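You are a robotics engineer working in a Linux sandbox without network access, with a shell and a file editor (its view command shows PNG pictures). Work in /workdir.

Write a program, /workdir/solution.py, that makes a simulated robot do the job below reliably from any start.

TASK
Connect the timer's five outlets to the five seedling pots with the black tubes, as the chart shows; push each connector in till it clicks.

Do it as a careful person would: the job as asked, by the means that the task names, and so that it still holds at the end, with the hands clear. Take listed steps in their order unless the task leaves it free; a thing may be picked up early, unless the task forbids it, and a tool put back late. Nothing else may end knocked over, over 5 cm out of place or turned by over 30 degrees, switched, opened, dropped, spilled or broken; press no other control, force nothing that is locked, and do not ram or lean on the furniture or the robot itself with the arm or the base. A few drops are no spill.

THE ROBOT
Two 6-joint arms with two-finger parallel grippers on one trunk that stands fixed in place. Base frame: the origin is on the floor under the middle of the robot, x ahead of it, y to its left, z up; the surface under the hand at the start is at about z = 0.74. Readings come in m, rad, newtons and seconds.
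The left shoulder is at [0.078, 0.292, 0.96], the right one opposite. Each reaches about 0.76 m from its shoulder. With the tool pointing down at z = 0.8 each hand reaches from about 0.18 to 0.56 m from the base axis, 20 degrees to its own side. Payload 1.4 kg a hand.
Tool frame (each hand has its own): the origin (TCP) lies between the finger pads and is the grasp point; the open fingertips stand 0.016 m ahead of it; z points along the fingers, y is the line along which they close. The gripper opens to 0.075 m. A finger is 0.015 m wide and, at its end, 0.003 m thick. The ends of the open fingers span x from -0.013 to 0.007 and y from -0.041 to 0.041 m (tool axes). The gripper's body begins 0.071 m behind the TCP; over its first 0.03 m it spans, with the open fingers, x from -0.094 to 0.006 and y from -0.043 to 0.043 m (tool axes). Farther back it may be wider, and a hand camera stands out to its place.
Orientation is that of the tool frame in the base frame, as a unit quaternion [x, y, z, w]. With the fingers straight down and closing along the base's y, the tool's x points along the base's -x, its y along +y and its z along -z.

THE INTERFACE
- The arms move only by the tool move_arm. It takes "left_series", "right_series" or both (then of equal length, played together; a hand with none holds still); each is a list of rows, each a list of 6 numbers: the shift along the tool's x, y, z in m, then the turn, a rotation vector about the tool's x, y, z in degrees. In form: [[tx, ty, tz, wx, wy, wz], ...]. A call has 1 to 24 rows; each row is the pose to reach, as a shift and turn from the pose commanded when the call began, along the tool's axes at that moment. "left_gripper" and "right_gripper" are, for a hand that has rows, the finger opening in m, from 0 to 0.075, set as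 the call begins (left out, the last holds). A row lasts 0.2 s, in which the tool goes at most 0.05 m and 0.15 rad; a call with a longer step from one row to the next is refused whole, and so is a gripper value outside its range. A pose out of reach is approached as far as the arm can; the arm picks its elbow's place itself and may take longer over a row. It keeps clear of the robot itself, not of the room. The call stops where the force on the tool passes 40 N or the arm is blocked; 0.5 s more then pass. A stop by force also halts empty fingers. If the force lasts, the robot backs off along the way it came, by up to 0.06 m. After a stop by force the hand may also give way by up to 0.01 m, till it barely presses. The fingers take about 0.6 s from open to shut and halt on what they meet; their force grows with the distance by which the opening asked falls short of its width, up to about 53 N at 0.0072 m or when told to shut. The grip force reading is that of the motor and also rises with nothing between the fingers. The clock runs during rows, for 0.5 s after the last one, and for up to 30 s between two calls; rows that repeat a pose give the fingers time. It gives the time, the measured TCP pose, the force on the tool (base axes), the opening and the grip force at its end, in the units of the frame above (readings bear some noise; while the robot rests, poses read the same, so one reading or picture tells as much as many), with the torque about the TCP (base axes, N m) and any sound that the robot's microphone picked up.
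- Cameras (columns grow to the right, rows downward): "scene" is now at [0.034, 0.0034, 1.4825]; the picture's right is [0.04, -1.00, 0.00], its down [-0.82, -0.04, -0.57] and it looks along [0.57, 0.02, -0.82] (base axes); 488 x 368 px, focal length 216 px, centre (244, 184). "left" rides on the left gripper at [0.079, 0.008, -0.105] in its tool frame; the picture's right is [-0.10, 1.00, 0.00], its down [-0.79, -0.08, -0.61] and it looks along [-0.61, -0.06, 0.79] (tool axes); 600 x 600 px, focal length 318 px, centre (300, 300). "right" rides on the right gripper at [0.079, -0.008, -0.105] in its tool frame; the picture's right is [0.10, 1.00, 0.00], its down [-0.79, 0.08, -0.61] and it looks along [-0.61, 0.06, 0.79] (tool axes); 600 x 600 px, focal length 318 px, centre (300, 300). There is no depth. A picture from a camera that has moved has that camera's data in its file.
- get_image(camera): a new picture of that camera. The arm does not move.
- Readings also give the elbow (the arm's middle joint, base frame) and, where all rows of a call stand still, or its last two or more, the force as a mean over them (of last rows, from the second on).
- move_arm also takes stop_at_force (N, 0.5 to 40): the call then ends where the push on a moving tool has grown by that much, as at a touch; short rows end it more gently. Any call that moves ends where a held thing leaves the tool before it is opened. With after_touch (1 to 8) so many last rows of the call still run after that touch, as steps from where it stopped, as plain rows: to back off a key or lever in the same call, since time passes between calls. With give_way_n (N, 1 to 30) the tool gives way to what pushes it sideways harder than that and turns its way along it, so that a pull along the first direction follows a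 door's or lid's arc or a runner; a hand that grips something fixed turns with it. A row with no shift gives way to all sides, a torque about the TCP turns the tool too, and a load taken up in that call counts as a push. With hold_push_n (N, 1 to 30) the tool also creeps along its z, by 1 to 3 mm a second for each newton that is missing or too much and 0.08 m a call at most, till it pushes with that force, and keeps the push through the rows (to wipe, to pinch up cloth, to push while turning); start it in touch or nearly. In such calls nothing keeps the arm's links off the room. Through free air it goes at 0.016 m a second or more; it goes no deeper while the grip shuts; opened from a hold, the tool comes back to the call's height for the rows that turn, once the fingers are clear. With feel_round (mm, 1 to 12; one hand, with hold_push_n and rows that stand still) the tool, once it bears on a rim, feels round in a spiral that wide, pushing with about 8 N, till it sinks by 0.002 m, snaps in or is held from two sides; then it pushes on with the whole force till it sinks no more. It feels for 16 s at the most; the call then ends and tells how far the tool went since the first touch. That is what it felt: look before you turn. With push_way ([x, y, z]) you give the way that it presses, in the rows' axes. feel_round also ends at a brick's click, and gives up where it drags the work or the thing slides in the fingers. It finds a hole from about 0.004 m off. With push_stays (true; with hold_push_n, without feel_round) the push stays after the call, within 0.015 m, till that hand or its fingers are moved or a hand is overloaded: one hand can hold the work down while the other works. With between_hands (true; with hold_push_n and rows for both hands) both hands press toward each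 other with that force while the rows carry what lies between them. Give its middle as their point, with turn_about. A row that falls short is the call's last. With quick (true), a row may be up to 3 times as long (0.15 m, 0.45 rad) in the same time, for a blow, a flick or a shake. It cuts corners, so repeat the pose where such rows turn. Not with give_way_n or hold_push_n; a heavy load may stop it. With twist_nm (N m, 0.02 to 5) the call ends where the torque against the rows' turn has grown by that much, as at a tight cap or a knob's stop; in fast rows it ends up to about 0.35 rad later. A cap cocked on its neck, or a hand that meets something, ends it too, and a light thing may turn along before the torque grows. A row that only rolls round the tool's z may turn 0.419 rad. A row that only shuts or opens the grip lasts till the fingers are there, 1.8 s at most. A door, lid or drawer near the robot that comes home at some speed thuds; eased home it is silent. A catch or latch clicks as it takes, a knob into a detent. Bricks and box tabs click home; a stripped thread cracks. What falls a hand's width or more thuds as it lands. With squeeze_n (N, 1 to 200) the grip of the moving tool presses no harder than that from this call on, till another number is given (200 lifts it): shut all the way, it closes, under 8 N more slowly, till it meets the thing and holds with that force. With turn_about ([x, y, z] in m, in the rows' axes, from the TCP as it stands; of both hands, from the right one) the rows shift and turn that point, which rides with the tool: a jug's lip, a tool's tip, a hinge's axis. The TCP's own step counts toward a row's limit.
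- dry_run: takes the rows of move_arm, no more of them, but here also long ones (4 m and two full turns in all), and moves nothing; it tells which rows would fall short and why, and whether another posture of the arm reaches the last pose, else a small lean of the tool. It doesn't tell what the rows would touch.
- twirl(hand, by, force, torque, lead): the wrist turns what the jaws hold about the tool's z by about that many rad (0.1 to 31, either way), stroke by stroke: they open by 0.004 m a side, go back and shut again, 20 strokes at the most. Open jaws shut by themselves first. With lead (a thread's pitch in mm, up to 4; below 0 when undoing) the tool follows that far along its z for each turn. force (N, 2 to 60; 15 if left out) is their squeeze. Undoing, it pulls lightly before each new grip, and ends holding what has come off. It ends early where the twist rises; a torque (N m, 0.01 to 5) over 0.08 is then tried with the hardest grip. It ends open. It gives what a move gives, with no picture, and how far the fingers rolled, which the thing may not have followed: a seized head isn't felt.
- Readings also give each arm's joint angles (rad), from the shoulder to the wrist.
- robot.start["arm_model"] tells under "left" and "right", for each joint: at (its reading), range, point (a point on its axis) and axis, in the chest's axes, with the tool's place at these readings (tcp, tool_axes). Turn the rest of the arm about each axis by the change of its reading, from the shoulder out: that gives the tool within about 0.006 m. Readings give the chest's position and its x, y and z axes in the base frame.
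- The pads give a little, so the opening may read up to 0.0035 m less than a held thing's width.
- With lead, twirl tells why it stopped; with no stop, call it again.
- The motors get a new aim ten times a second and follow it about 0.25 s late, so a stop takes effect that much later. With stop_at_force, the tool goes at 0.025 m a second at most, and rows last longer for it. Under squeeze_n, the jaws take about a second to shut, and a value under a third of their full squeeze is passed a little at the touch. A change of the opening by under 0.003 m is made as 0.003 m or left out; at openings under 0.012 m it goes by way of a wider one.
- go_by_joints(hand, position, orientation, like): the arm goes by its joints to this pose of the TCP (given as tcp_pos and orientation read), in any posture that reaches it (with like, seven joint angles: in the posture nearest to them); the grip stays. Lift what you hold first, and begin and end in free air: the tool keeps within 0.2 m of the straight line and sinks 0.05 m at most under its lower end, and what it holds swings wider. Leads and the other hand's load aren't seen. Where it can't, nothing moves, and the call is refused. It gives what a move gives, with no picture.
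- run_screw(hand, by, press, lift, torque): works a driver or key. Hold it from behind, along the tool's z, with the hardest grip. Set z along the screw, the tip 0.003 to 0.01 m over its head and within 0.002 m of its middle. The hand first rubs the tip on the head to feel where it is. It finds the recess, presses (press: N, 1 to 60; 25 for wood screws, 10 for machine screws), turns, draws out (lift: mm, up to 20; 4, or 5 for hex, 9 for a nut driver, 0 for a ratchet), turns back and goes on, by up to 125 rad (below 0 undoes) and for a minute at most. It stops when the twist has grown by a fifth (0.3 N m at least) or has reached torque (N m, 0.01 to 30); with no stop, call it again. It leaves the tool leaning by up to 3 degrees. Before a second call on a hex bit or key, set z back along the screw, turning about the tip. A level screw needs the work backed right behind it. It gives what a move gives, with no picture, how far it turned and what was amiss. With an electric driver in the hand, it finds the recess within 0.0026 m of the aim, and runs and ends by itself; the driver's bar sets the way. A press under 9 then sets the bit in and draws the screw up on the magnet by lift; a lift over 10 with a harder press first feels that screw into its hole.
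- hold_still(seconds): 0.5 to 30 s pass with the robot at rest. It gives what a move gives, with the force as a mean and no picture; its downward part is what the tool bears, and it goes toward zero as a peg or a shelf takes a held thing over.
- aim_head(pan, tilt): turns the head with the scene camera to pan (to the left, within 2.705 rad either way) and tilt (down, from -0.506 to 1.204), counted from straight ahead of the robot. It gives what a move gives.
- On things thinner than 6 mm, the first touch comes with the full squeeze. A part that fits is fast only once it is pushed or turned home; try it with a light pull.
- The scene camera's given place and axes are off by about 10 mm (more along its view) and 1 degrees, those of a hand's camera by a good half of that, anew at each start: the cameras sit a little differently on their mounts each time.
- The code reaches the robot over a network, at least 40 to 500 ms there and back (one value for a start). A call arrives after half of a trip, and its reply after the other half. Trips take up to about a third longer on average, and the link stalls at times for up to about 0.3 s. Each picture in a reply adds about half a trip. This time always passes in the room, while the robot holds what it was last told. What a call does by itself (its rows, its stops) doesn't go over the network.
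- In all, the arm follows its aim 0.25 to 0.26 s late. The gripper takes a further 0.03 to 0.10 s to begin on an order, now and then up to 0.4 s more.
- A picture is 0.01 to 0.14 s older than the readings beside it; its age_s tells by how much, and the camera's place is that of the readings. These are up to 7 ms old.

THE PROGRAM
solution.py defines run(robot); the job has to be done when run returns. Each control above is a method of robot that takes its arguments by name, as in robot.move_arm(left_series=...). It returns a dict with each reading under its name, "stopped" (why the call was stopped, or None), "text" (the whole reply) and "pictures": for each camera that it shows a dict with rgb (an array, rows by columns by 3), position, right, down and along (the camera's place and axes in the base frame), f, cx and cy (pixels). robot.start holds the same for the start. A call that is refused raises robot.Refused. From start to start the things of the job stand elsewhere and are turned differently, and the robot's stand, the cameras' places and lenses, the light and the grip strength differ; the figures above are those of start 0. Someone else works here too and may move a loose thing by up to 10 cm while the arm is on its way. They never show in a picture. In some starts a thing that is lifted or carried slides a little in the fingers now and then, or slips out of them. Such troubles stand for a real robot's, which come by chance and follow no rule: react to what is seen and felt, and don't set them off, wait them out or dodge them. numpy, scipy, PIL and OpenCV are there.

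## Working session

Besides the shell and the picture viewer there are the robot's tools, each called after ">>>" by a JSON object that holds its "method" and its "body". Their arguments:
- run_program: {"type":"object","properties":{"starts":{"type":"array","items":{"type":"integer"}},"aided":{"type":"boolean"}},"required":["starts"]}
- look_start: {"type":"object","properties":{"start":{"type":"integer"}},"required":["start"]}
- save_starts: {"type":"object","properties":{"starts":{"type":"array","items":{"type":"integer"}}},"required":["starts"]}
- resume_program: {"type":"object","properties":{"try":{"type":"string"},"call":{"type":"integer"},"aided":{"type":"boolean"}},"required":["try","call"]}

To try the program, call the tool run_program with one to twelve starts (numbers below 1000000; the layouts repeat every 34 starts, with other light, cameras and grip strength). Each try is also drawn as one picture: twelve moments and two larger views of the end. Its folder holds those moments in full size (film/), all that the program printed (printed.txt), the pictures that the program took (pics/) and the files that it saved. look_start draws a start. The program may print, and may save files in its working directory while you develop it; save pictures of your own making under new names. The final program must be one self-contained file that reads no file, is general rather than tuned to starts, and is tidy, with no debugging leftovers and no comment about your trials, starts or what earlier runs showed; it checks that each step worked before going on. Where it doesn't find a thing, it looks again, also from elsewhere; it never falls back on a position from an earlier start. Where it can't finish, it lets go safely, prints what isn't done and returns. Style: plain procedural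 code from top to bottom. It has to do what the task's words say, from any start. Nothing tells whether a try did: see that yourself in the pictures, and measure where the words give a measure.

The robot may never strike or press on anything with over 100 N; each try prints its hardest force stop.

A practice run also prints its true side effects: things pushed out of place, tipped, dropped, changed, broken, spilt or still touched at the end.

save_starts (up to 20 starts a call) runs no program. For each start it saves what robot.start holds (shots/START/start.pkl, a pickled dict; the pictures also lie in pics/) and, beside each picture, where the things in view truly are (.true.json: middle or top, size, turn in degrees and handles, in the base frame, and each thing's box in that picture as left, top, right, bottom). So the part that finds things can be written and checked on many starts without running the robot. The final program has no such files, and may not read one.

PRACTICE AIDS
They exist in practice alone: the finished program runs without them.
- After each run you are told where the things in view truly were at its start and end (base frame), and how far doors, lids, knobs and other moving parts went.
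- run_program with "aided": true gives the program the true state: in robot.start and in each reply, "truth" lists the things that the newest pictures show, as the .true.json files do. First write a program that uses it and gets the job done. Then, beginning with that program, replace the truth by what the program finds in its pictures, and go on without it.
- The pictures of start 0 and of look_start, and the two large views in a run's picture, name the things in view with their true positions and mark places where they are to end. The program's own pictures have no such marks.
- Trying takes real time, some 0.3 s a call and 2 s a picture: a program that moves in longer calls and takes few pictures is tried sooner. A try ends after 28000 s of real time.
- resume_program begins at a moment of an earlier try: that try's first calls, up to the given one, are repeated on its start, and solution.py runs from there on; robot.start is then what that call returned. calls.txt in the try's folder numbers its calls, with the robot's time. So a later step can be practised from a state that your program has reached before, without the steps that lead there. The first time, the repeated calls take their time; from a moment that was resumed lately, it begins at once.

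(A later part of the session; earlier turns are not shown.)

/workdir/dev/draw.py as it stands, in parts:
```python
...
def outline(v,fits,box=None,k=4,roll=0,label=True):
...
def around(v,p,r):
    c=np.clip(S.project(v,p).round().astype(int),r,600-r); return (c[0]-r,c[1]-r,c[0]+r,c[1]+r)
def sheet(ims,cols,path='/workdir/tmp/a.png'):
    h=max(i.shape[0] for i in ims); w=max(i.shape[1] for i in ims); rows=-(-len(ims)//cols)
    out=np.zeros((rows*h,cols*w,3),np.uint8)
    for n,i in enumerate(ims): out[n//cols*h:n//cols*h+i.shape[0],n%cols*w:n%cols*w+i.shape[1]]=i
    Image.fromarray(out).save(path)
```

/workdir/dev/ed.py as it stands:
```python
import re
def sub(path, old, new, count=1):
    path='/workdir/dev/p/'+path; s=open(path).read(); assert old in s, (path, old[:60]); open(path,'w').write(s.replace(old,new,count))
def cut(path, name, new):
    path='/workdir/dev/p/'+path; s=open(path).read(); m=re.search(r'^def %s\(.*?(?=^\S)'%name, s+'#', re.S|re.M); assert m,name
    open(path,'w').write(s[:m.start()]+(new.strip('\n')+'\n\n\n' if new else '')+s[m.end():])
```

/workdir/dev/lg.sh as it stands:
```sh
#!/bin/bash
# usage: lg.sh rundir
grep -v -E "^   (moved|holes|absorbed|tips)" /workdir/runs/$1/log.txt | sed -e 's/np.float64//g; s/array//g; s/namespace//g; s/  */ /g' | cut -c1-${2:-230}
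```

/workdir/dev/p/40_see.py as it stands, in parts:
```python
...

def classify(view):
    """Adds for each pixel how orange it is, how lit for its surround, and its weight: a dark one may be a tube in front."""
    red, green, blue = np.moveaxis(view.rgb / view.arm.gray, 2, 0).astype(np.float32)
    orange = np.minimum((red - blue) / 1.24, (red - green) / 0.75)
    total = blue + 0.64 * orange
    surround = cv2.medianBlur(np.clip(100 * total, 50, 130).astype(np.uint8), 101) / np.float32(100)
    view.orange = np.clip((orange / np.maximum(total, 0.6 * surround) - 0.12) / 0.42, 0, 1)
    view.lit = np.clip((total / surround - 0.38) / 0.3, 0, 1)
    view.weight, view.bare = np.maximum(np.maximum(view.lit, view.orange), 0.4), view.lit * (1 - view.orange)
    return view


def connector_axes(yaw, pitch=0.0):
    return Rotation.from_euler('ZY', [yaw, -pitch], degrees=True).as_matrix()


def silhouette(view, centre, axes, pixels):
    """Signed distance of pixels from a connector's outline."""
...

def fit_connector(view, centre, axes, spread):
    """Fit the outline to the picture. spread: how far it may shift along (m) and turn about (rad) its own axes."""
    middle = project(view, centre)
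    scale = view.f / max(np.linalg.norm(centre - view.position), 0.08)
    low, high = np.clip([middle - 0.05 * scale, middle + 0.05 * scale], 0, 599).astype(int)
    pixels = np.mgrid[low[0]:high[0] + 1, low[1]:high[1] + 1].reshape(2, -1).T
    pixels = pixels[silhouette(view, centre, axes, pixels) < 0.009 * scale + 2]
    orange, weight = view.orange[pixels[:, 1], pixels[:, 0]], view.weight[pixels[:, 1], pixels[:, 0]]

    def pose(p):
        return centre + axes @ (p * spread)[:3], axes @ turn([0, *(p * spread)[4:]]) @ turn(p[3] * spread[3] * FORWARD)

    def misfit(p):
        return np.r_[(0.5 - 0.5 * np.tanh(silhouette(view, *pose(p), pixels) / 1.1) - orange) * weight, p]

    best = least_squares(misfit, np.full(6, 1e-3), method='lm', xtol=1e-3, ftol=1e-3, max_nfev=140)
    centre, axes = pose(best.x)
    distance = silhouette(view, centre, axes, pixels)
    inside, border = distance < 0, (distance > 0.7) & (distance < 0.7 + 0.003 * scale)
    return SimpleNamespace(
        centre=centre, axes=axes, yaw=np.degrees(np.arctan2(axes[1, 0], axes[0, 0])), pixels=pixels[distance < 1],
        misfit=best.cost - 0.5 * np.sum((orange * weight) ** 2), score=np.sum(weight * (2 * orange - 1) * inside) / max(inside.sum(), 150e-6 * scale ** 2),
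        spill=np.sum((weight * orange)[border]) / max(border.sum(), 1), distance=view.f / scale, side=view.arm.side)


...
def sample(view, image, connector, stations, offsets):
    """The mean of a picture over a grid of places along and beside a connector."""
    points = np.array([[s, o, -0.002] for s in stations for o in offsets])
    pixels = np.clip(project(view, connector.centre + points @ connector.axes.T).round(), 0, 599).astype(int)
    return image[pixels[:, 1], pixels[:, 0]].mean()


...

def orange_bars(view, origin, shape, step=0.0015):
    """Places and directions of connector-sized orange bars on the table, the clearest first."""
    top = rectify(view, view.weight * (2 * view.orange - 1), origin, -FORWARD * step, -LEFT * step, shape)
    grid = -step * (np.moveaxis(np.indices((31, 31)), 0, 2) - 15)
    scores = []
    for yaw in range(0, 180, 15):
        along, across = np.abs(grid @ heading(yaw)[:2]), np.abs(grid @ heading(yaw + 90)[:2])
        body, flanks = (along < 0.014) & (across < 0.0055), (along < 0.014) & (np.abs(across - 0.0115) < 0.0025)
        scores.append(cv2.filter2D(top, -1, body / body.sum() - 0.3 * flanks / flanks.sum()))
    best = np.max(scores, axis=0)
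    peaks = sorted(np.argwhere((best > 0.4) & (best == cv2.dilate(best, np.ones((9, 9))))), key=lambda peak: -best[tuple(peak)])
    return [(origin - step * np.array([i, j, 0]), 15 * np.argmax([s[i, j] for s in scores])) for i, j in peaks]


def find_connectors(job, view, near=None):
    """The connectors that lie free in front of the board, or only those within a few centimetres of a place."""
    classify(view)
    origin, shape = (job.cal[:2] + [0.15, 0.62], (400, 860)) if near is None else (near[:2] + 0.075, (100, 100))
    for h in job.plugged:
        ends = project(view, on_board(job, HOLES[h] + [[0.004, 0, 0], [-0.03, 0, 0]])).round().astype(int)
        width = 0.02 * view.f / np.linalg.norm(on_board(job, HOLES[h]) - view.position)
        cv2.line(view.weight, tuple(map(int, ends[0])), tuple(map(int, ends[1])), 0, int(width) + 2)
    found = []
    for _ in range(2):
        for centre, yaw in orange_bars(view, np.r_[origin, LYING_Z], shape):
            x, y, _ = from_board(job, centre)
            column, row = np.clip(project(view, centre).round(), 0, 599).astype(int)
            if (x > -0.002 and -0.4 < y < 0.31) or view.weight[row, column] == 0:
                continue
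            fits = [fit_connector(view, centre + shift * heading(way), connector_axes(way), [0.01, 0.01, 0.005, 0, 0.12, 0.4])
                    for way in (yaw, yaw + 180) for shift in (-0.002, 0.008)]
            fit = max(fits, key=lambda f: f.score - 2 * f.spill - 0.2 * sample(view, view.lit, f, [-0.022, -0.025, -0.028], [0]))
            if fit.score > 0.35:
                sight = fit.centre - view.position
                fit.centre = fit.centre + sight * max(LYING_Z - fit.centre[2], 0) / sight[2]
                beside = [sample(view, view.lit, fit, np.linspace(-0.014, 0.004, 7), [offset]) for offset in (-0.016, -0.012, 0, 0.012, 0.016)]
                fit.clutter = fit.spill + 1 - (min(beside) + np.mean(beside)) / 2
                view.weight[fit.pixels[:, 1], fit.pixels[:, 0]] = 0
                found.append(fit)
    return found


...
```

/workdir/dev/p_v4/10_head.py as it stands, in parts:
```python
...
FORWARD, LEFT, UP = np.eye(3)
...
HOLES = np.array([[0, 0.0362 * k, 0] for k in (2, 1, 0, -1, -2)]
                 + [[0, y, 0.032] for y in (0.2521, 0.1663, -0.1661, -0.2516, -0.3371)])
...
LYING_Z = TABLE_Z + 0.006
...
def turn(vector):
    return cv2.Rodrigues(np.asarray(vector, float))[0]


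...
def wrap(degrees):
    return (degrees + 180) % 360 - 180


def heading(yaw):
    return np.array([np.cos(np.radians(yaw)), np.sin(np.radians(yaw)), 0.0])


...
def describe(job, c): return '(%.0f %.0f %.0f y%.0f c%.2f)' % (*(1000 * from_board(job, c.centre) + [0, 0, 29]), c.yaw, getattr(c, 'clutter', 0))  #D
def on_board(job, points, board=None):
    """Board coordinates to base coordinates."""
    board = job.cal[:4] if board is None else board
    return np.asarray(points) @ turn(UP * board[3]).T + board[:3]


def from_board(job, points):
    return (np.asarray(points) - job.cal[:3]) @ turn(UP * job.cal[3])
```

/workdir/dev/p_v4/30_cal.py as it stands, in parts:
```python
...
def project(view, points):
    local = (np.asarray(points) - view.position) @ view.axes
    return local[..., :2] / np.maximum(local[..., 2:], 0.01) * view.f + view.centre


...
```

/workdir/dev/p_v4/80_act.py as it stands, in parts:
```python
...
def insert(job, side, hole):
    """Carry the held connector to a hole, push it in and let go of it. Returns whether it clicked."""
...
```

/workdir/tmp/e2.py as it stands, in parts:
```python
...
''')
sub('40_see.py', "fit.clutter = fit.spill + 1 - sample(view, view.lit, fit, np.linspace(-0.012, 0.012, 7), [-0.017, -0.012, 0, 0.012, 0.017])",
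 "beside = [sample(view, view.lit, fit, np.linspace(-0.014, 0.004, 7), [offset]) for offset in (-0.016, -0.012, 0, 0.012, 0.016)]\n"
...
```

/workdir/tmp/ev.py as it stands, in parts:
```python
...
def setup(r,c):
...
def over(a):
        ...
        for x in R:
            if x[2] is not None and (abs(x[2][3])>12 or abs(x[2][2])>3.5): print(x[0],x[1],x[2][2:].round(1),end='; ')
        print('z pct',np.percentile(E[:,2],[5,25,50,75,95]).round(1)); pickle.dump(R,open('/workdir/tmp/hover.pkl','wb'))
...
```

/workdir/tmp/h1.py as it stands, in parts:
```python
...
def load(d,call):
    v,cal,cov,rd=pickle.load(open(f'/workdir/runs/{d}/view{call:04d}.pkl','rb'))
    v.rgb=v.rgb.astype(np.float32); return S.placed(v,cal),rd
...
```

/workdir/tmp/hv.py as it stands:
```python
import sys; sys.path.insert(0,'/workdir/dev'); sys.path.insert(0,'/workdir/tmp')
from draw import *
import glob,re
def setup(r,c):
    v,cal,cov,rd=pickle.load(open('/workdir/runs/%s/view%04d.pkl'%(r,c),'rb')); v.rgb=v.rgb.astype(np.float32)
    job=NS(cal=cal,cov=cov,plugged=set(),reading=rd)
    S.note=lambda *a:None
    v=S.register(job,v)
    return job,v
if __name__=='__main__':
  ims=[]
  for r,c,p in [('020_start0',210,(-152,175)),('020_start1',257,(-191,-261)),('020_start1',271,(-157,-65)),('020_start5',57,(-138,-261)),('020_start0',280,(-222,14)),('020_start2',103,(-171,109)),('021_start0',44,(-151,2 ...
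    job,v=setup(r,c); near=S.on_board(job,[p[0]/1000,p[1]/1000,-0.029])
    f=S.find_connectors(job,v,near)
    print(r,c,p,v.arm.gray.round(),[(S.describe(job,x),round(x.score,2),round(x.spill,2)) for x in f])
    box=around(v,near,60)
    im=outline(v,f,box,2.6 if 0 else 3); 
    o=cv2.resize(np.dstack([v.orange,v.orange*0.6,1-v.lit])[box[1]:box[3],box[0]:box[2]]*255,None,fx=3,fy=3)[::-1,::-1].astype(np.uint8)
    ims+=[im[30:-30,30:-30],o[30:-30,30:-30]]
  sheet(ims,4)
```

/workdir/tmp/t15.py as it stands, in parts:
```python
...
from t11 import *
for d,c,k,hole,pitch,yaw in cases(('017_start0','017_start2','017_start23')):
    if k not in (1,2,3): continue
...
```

View /workdir/tmp/a.png

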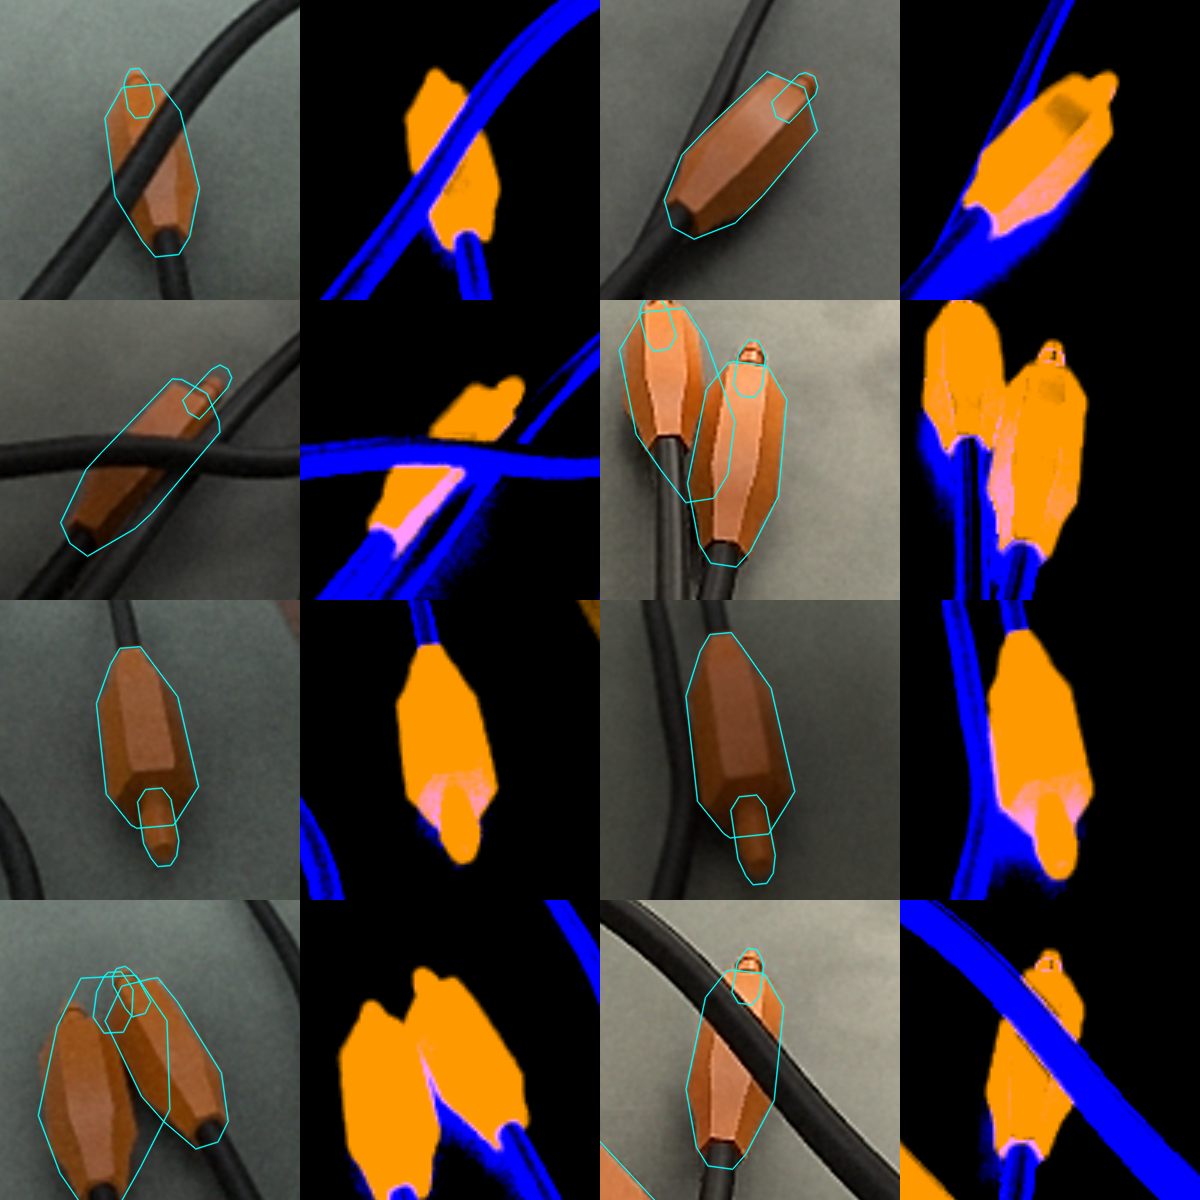

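```bash
cd /workdir && cat > tmp/ph.py <<'E'
from ev import *
R=pickle.load(open('/workdir/tmp/over.pkl','rb'))
ims=[]
RR=sorted(R,key=lambda x:-len(x[4]))
seen=set()
for r,c,res,miss,ph,dt in RR:
    if r in seen or len(seen)>=3: continue
    seen.add(r)
    job,v,T=setup(r,c); f=S.find_connectors(job,v)
    ims.append(outline(v,f,(0,0,600,500),1)); ims.append(np.dstack([v.orange,v.orange*0.6,1-v.lit])[499::-1,::-1]*255)
    red, green, blue = np.moveaxis(v.rgb / v.arm.gray, 2, 0)
    print(r,c,len(ph),[S.describe(job,x) for x in f][-5:])
sheet([i.astype(np.uint8) for i in ims],2)
E
cd tmp && python3 ph.py
```

```text
018_start3 506 16 ['(-290 -47 12 y-91 c0.36)', '(-281 -146 19 y-89 c0.46)', '(-300 -50 9 y-89 c0.27)', '(104 307 -0 y39 c0.94)', '(-291 -15 12 y-99 c0.28)']
018_start16 127 15 ['(-280 -137 8 y104 c0.53)', '(-178 120 1 y80 c0.01)', '(-303 -48 14 y-82 c0.47)', '(-292 -151 17 y-73 c0.57)', '(-297 -9 13 y-140 c0.90)']
018_start18 369 15 ['(-295 -63 33 y117 c0.62)', '(-288 -94 42 y52 c0.61)', '(-291 -138 19 y-89 c0.39)', '(-284 -217 18 y104 c0.98)', '(-288 -175 1 y96 c0.03)']
```

View /workdir/tmp/a.png

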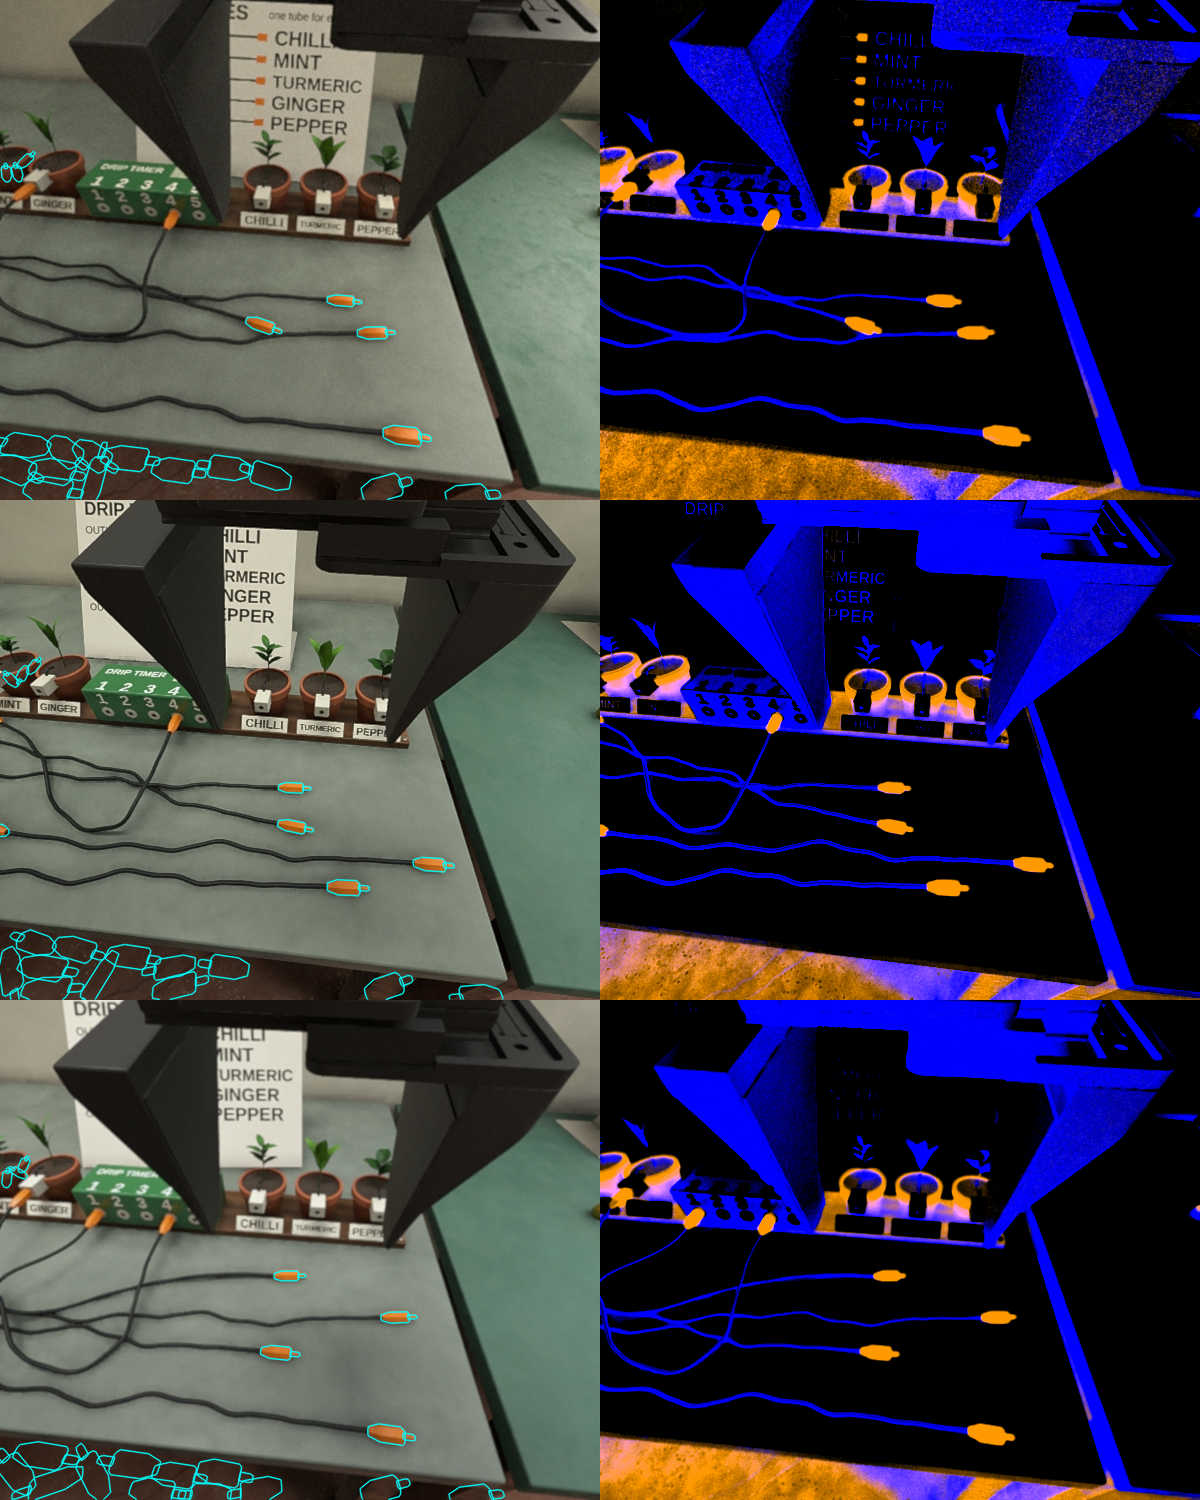

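```bash
cd /workdir && python3 - <<'E'
import sys; sys.path.insert(0,'dev')
from ed import *
cut('40_see.py','classify','''
def classify(view):
    """Adds for each pixel how orange it is, how lit for its surround, and its weight: a dark one may be a tube in front."""
    red, green, blue = np.moveaxis(view.rgb / view.arm.gray, 2, 0).astype(np.float32)
    orange = np.minimum((red - blue) / 1.24, (red - green) / 0.75)
    total = blue + 0.64 * orange
    surround = cv2.medianBlur(np.clip(100 * total, 50, 130).astype(np.uint8), 101) / np.float32(100)
    view.orange = np.clip((orange / np.maximum(total, 0.55) - 0.2) / 0.4, 0, 1)
    view.lit = np.clip((total / surround - 0.38) / 0.3, 0, 1)
    view.weight, view.bare = np.maximum(np.maximum(view.lit, view.orange), 0.4), view.lit * (1 - view.orange)
    return view
''')
cut('40_see.py','fit_connector','''
def fit_connector(view, centre, yaw):
    """Fit the outline of a connector that lies on the table to the picture, from a first guess."""
    middle = project(view, centre)
    scale = view.f / max(np.linalg.norm(centre - view.position), 0.08)
    low, high = np.clip([middle - 0.05 * scale, middle + 0.05 * scale], 0, 599).astype(int)
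    pixels = np.mgrid[low[0]:high[0] + 1, low[1]:high[1] + 1].reshape(2, -1).T
    pixels = pixels[silhouette(view, centre, connector_axes(yaw), pixels) < 0.007 * scale + 2]
    orange, weight = view.orange[pixels[:, 1], pixels[:, 0]], view.weight[pixels[:, 1], pixels[:, 0]]

    def pose(p):
        return centre + [0.01 * p[0], 0.01 * p[1], 0], connector_axes(yaw + 23 * p[2])

    def misfit(p):
        covered = 0.5 - 0.5 * np.tanh(silhouette(view, *pose(p), pixels) / 1.1)
        return np.r_[(covered - orange) * weight * (1 - 0.3 * orange), p]

    best = least_squares(misfit, np.full(3, 1e-3), method='lm', xtol=1e-3, ftol=1e-3, max_nfev=80).x
    centre, axes = pose(best)
    distance = silhouette(view, centre, axes, pixels)
    inside, border = distance < 0, (distance > 0.7) & (distance < 0.7 + 0.003 * scale)
    return SimpleNamespace(
        centre=centre, axes=axes, yaw=wrap(yaw + 23 * best[2]), pixels=pixels[distance < 1.5], distance=view.f / scale, side=view.arm.side,
        score=np.sum(weight * (2 * orange - 1) * inside) / max(inside.sum(), 150e-6 * scale ** 2),
        spill=np.sum((weight * orange)[border]) / max(border.sum(), 1))
''')
cut('40_see.py','connector_axes','''
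def connector_axes(yaw):
    return turn(UP * np.radians(yaw))
''')
cut('40_see.py','find_connectors','''
def find_connectors(job, view, near=None):
    """The connectors that lie free in front of the board, or only those within a few centimetres of a place."""
    classify(view)
    origin, shape = (job.cal[:2] + [0.15, 0.62], (340, 860)) if near is None else (near[:2] + 0.075, (100, 100))
    for h in job.plugged:
        ends = project(view, on_board(job, HOLES[h] + [[0.004, 0, 0], [-0.03, 0, 0]])).round().astype(int)
        width = 0.02 * view.f / np.linalg.norm(on_board(job, HOLES[h]) - view.position)
        cv2.line(view.weight, tuple(map(int, ends[0])), tuple(map(int, ends[1])), 0, int(width) + 2)
    found = []
    for _ in range(2):
        for centre, yaw in orange_bars(view, np.r_[origin, LYING_Z], shape):
            x, y, _ = from_board(job, centre + np.outer([0, 0.06], (view.position - centre) / (view.position - centre)[2])).T
            column, row = np.clip(project(view, centre).round(), 0, 599).astype(int)
            if np.any((x > -0.002) & (np.abs(y + 0.045) < 0.355)) or view.weight[row, column] == 0:
                continue
            fits = [fit_connector(view, centre + shift * heading(way), way) for way in (yaw, yaw + 180) for shift in (-0.002, 0.008)]
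            fit = max(fits, key=lambda f: f.score - f.spill - 0.2 * sample(view, view.lit, f, [-0.022, -0.025, -0.028], [0]))
            if fit.score > 0.4 and fit.spill < 0.5:
                beside = [sample(view, view.lit, fit, np.linspace(-0.014, 0.004, 7), [offset]) for offset in (-0.016, -0.012, 0, 0.012, 0.016)]
                fit.clutter = 2 * fit.spill + 1 - (min(beside) + np.mean(beside)) / 2
                view.weight[fit.pixels[:, 1], fit.pixels[:, 0]] = 0
                found.append(fit)
    return found
''')
s=open('tmp/ev.py').read()
s=s.replace("(abs(x[2][3])>12 or abs(x[2][2])>3.5): print(x[0],x[1],x[2][2:].round(1),end='; ')","abs(x[2][3])>12: print(x[0][1:],x[1],round(x[2][3]),end='; ')")
open('tmp/ev.py','w').write(s)
E
export OMP_NUM_THREADS=1 OPENBLAS_NUM_THREADS=1; python3 tmp/hv.py | sed 's/np.float64//g'; time python3 tmp/ev.py hover over
```

```text
020_start0 210 (-152, 175) [131. 142. 135.] [('(-209 171 -0 y89 c0.02)', (0.91), (0.01)), ('(-152 174 -0 y87 c0.25)', (0.46), (0.0))]
020_start1 257 (-191, -261) [119. 121. 110.] [('(-191 -261 0 y-108 c0.24)', (0.75), (0.07))]
020_start1 271 (-157, -65) [119. 121. 110.] []
020_start5 57 (-138, -261) [133. 132. 117.] [('(-123 -274 -0 y-75 c0.46)', (0.82), (0.22)), ('(-136 -262 -0 y-92 c0.33)', (0.8), (0.01)), ('(-180 -297 -0 y-89 c0.06)', (0.46), (0.0))]
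020_start0 280 (-222, 14) [127. 140. 132.] [('(-222 11 -0 y87 c0.02)', (0.97), (0.01))]
020_start2 103 (-171, 109) [99. 98. 86.] [('(-169 106 0 y95 c0.34)', (0.97), (0.02))]
021_start0 44 (-151, 222) [129. 139. 133.] [('(-208 174 -0 y81 c0.02)', (0.99), (0.01)), ('(-163 214 -0 y89 c0.53)', (0.92), (0.16)), ('(-149 221 -0 y100 c0.01)', (0.96), (0.01))]
021_start5 269 (-111, -272) [144. 144. 127.] [('(-90 -243 -0 y-39 c0.18)', (0.93), (0.0)), ('(-109 -272 -0 y-90 c0.42)', (0.46), (0.0))]
154 missed [('017_start0', 377), ('018_start1', 30), ('018_start1', 206), ('018_start18', 371), ('018_start20', 30), ('018_start20', 179), ('018_start5', 95), ('018_start6', 30), ('018_start6', 313)] time 0.48647786931818165
median [0.84 1.6  0.   0.1  0.9  0.03 0.  ] mad [2.58 3.54 0.   0.82 0.02 0.02 0.  ] score pct [0.46 0.73 0.87 0.9 ]
17_start0 389 173; 17_start0 416 -179; 17_start0 535 -179; 17_start0 537 -178; 17_start0 539 -179; 17_start0 551 -179; 17_start0 626 180; 17_start23 479 44; 17_start23 497 32; 17_start23 507 26; 17_start23 521 30; 17_start23 535 14; 17_start23 549 144; 18_start0 143 179; 18_start0 302 -179; 18_start0 324 -178; 18_start18 393 -179; 18_start20 274 178; 18_start20 287 178; 18_start20 436 163; 18_start3 125 -179; 18_start3 277 -180; 18_start3 428 -179; 18_start5 225 -162; 18_start8 263 179; 18_start8 416 180; 21_start0 262 -178; z pct [-2. -1.  0.  0.  0.]
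139 561 miss 22 phantom 7 time 0.6402548931582724
median [-0.65  0.87  0.    0.3   0.98  0.08] mad [2.46 6.2  0.   0.69 0.01 0.04] score pct [0.74 0.95 0.97 0.98] yaw>15 18 rev 18 z>5 2
real	3m37.132s
user	3m12.094s
sys	0m4.476s
```

View /workdir/tmp/a.png

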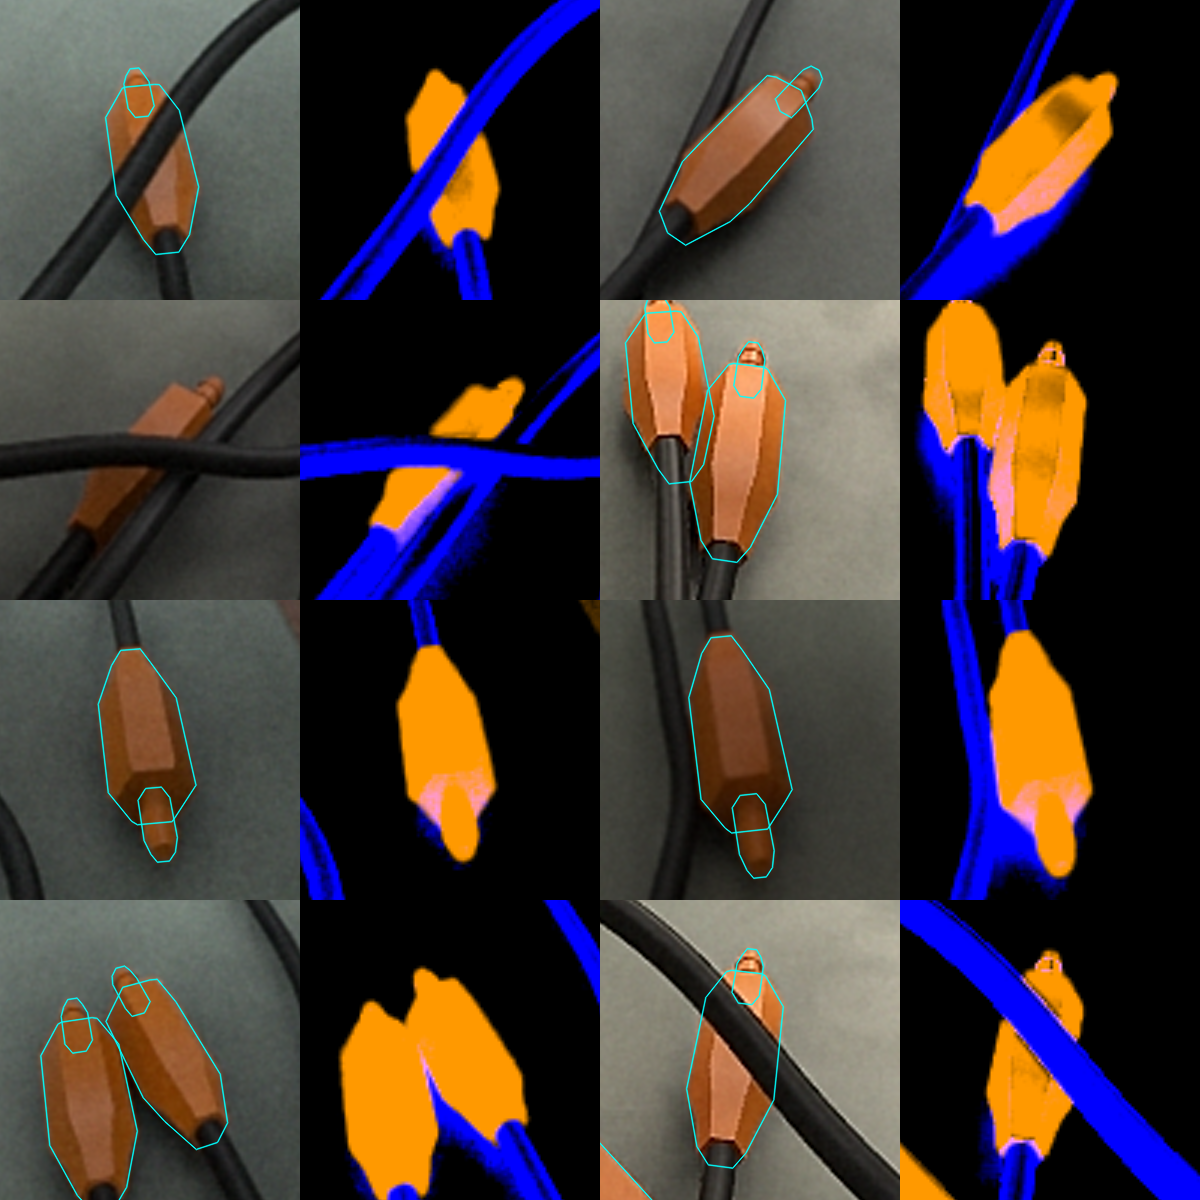

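```bash
cd /workdir && python3 - <<'E'
import sys; sys.path.insert(0,'dev')
from ed import *
sub('40_see.py',"def orange_bars(view, origin, shape, step=0.0015):","def orange_bars(view, origin, shape, least, step=0.0015):")
sub('40_see.py',"(best > 0.4) &","(best > least) &")
sub('40_see.py',"origin, shape = (job.cal[:2] + [0.15, 0.62], (340, 860)) if near is None else (near[:2] + 0.075, (100, 100))","origin, shape, least = (job.cal[:2] + [0.15, 0.62], (340, 860), 0.35) if near is None else (near[:2] + 0.075, (100, 100), 0.2)")
sub('40_see.py',"np.r_[origin, LYING_Z], shape):","np.r_[origin, LYING_Z], shape, least):")
sub('40_see.py',"fit.score > 0.4 and","fit.score > least and")
E
cat > tmp/ph.py <<'E'
from ev import *
R=pickle.load(open('/workdir/tmp/over.pkl','rb'))
ims=[]
def add(r,c,p,near,rad,k,lab):
    job,v,T=setup(r,c)
    if near: p=v.tcp-[0,0,0.075]
    f=S.find_connectors(job,v,p if near else None)
    im=outline(v,f,around(v,p,rad),k).copy(); cv2.putText(im,'%s %s %d'%(lab,r[1:],c),(3,12),0,0.42,(255,255,0)); ims.append(im)
seen=set()
for r,c,res,miss,ph,dt in R:
    for lab,L in (('miss',miss),('ph',ph),('rev',[p for p,e in res if abs(e[3])>90][:1])):
        for p in L:
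            key=(r,lab,tuple((p/0.03).round())) if lab!='rev' else (r,lab)
            if key in seen: continue
            seen.add(key); add(r,c,p,False,33,3,lab)
for r,c in [('017_start0', 377), ('018_start1', 30), ('018_start1', 206), ('018_start18', 371), ('018_start20', 30), ('018_start20', 179), ('018_start6', 30), ('018_start6', 313),('017_start23',479),('017_start23',549),('021_start0',262),('018_start8',263)]:
    add(r,c,None,True,99,1,'hov')
print(len(ims)); sheet(ims,7)
E
cd tmp && python3 ph.py
```

```text
38
```

View /workdir/tmp/a.png

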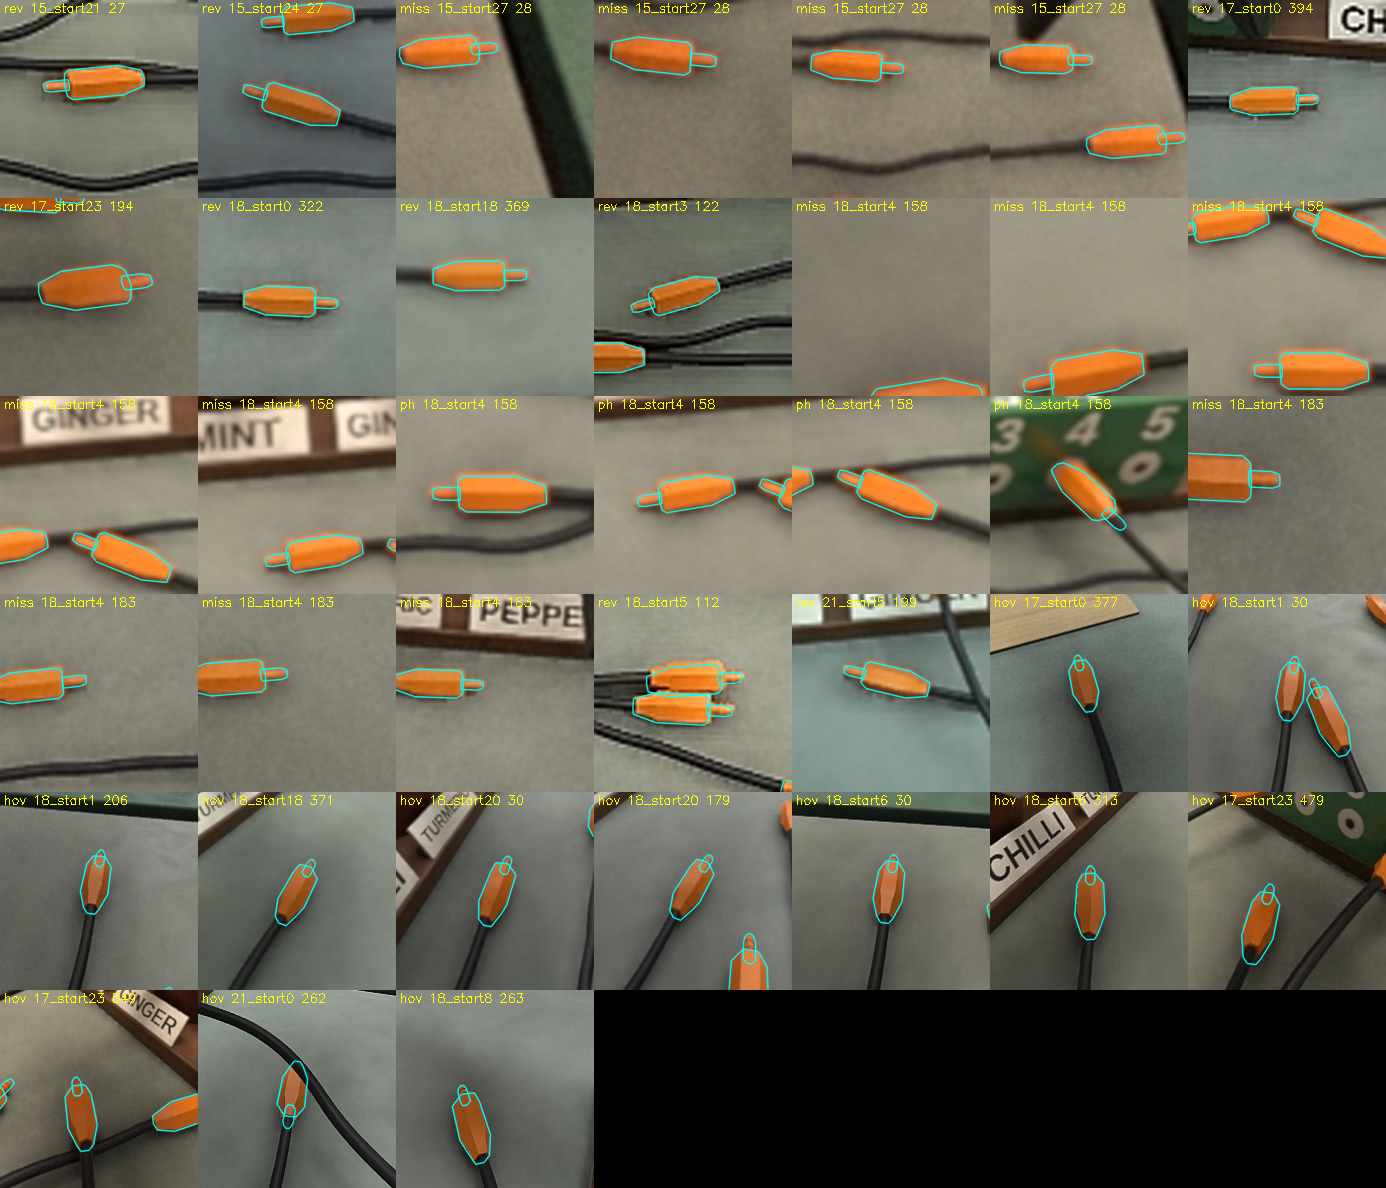

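```bash
cd /workdir && dev/lg.sh 020_start16 170 | grep -E "INSERT|push|touch|stroke|call.*\[.*(reach|stop|short)" | awk '/INSERT right/{p=1} /INSERT left/{p=0} p' | head -90; cat tmp/ins.py
```

```text
INSERT right 7 t 109.8 call 62
 touch [-0.1 -1.2 -0.3] light 3.0 dither 0.0 level 0.0
 stroke [-0. 3.3] drag 0.8 side 0.0 -> [ 0.6 -0.9 1.2]
 stroke [-0. -3.3] drag 1.3 side 0.1 -> [ 0.3 -1.1 -1.1]
 stroke [-0. 3.3] drag 2.0 side 0.2 -> [ 1.5 -1.1 1.8]
 stroke [-1.6 -3.3] drag 2.4 side 0.4 -> [ 0.2 -1.1 -1.3]
 stroke [-3. 3.3] drag 2.6 side 0.3 -> [ 1.9 -1.4 2.1]
 stroke [-2.2 -3.3] drag 2.6 side 0.1 -> [ 0.3 -1.1 -1.5]
 stroke [-0.3 3.3] drag 2.6 side -0.0 -> [ 1.7 -1.1 1.7]
 stroke [ 1.4 -3.3] drag 2.6 side 0.1 -> [ 0.3 -0.9 -1.9]
 stroke [3. 3.3] drag 2.6 side 0.3 -> [1.5 0.1 1.8]
 stroke [ 2.6 -3.3] drag 2.6 side 0.7 -> [ 0.5 -0.3 -1.7]
 stroke [0.8 3.3] drag 2.6 side 1.0 -> [ 1.8 -0.4 2.2]
 stroke [-0.6 -3.3] drag 2.6 side 1.2 -> [ 0.5 0.2 -1.4]
 touch [-1. -3.2 -5.6] light 4.5 dither 2.5 level -2.2
 stroke [-0. 1.1] drag 1.1 side 0.0 -> [-0.2 -2.6 -3.4]
 stroke [-0. -5.5] drag 2.4 side 0.3 -> [-1. -2.3 -7.1]
 stroke [-0. 1.1] drag 1.9 side 0.6 -> [-0. -1.8 -2.6]
 stroke [-1.6 -5.5] drag 2.6 side 0.8 -> [-1.2 -1. -7.9]
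 stroke [-3. 1.1] drag 1.9 side 0.7 -> [-0. 0.5 -0.4]
 stroke [-2.2 -5.5] drag 2.4 side 0.3 -> [-1.1 -0.3 -7.4]
 stroke [-0.3 1.1] drag 1.8 side 0.1 -> [-0.1 -0.4 -1.4]
 stroke [ 1.4 -5.5] drag 2.5 side 0.1 -> [-1.2 -1.5 -9.2]
 stroke [3. 1.1] drag 1.5 side 0.4 -> [-0.4 0.2 -4.2]
 stroke [ 2.6 -5.5] drag 2.6 side 0.8 -> [-1.1 0.9 -9.6]
 stroke [0.8 1.1] drag 1.5 side 1.0 -> [-0.3 3.9 -1.8]
 stroke [-0.6 -5.5] drag 2.3 side 0.6 -> [-1.2 2.4 -8.5]
 touch [-0.6 -0.9 -1. ] light 3.0 dither 2.5 level 0.2
 stroke [-0. 3.5] drag 0.8 side 0.0 -> [-0.1 -0.7 0.7]
 stroke [-0. -3.1] drag 1.5 side 0.1 -> [ 0.2 -0.4 -0.5]
 stroke [-0. 3.5] drag 2.3 side 0.1 -> [-0.3 -0.9 2. ]
 push 16 [ 8.8 -0.3 -1.2] snap 0.0126 True
INSERT right 3 t 334.8 call 173
 touch [-2.4 -1.6 -3.3] light 3.0 dither 2.5 level 0.7
 stroke [-0. 4.] drag 0.8 side 0.0 -> [-1.3 -0.8 6.2]
 stroke [-0. -2.6] drag 0.1 side 0.1 -> [ 0.7 -1. 3.6]
 stroke [-0. 4.] drag 1.9 side 0.2 -> [ 1.2 -0.9 5.9]
 stroke [-1.6 -2.6] drag 1.3 side 0.3 -> [ 0.5 -1.1 3.2]
 stroke [-3. 4.] drag 2.6 side 0.3 -> [ 2.3 -1.3 6.4]
 stroke [-2.2 -2.6] drag 1.9 side 0.1 -> [ 0.7 -1.4 2.8]
 stroke [-0.3 4. ] drag 2.6 side -0.0 -> [ 1.7 -1. 5.8]
 stroke [ 1.4 -2.6] drag 2.1 side 0.0 -> [ 0.4 -1.2 2.8]
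 stroke [3. 4.] drag 2.6 side 0.4 -> [ 1.3 -0.7 6.2]
 stroke [ 2.6 -2.6] drag 2.0 side 0.8 -> [ 0.4 -0.5 3.2]
 stroke [0.8 4. ] drag 2.6 side 1.2 -> [ 1.7 -0.4 5.9]
 push 16 [ 3.3 -1.2 -1.3] 0.0107 True
 push 19 [ 3.6 -1.1 -1.4] 0.0107 True
 push 24 [ 5.2 -0.8 -2.2] 0.0107 True
 touch [-5.7 16. 21.3] light 3.0 dither 2.5 level -0.8
 touch [ 1. -0.1 14.1] light 4.5 dither 2.5 level 2.2
 touch [-0.8 3.7 12.4] light 3.0 dither 2.5 level 0.2
INSERT right 3 t 678.2 call 347
 touch [2. 8.2 8.2] light 3.0 dither 2.5 level -0.6
 stroke [-0. -3.9] drag 0.8 side 0.0 -> [ 1.6 0.6 -4.8]
 stroke [-0. 2.7] drag 0.5 side -0.1 -> [ 1.9 -1.2 2. ]
 stroke [-0. -3.9] drag 0.7 side 0.1 -> [ 2.4 -0.8 0.6]
 stroke [-1.6 2.7] drag 1.9 side 0.2 -> [ 4.2 -0.7 2.6]
 stroke [-3. -3.9] drag 2.0 side 0.1 -> [ 2.8 -0.8 -0.1]
 stroke [-2.2 2.7] drag 2.6 side -0.2 -> [ 3.3 -1.2 2.8]
 push 16 [ 8.4 0.1 -2.3] snap 0.0107 True
INSERT right 8 t 818.8 call 422
 touch [-2.3 0.2 -2.2] light 3.0 dither 2.5 level 0.7
 stroke [-0. 4.] drag 0.8 side 0.0 -> [-1.7 0.1 -0.3]
 stroke [-0. -2.6] drag 1.9 side -0.0 -> [-2.2 0.1 -2.2]
 stroke [-0. 4.] drag 2.1 side -0.0 -> [-1.2 -0.3 0.4]
 stroke [-1.6 -2.6] drag 2.6 side 0.0 -> [-2.4 0.2 -2.3]
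 push 16 [ 9.3 -1.2 1.2] snap 0.0122 True
import sys,re,glob,collections
rows=[]
for d in sorted(sum([glob.glob('runs/%s_*'%r) for r in sys.argv[1:]],[])):
    cur=None
    for l in open(d+'/log.txt'):
        if l.startswith('INSERT'): w=l.split(); ins=(d[5:],w[1],int(w[2])); k=0
        elif l.startswith('   touch'):
            m=re.search(r'light ([\d.]+) dither ([\d.]+)',l); k+=1
            cur=dict(ins=ins,k=k,light=m and m[1],dither=m and m[2],n=0,push=[],snap=False,last=None); rows.append(cur)
        elif l.startswith('   stroke'):
            cur['n']+=1; cur['last']=[float(x) for x in re.findall(r'-?[\d.]+',l.split('->')[1])]
        elif l.startswith('   push'):
            cur['push'].append(l.split()[1]); cur['snap']|='snap' in l
g=collections.defaultdict(list)
for r in rows: g[r['light'],r['dither']].append(r)
for k,v in sorted(g.items()): print(k,len(v),'snap',sum(r['snap'] for r in v),'strokes',sorted(r['n'] for r in v if r['snap']),'fails',[(r['n'],len(r['push'])) for r in v if not r['snap']])
for side in ('left','right'):
    print(side,[(r['ins'][2],r['last'][1]) for r in rows if r['snap'] and r['ins'][1]==side])
print([(r['ins'],r['k'],r['n'],r['push']) for r in rows if not r['snap']])
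```

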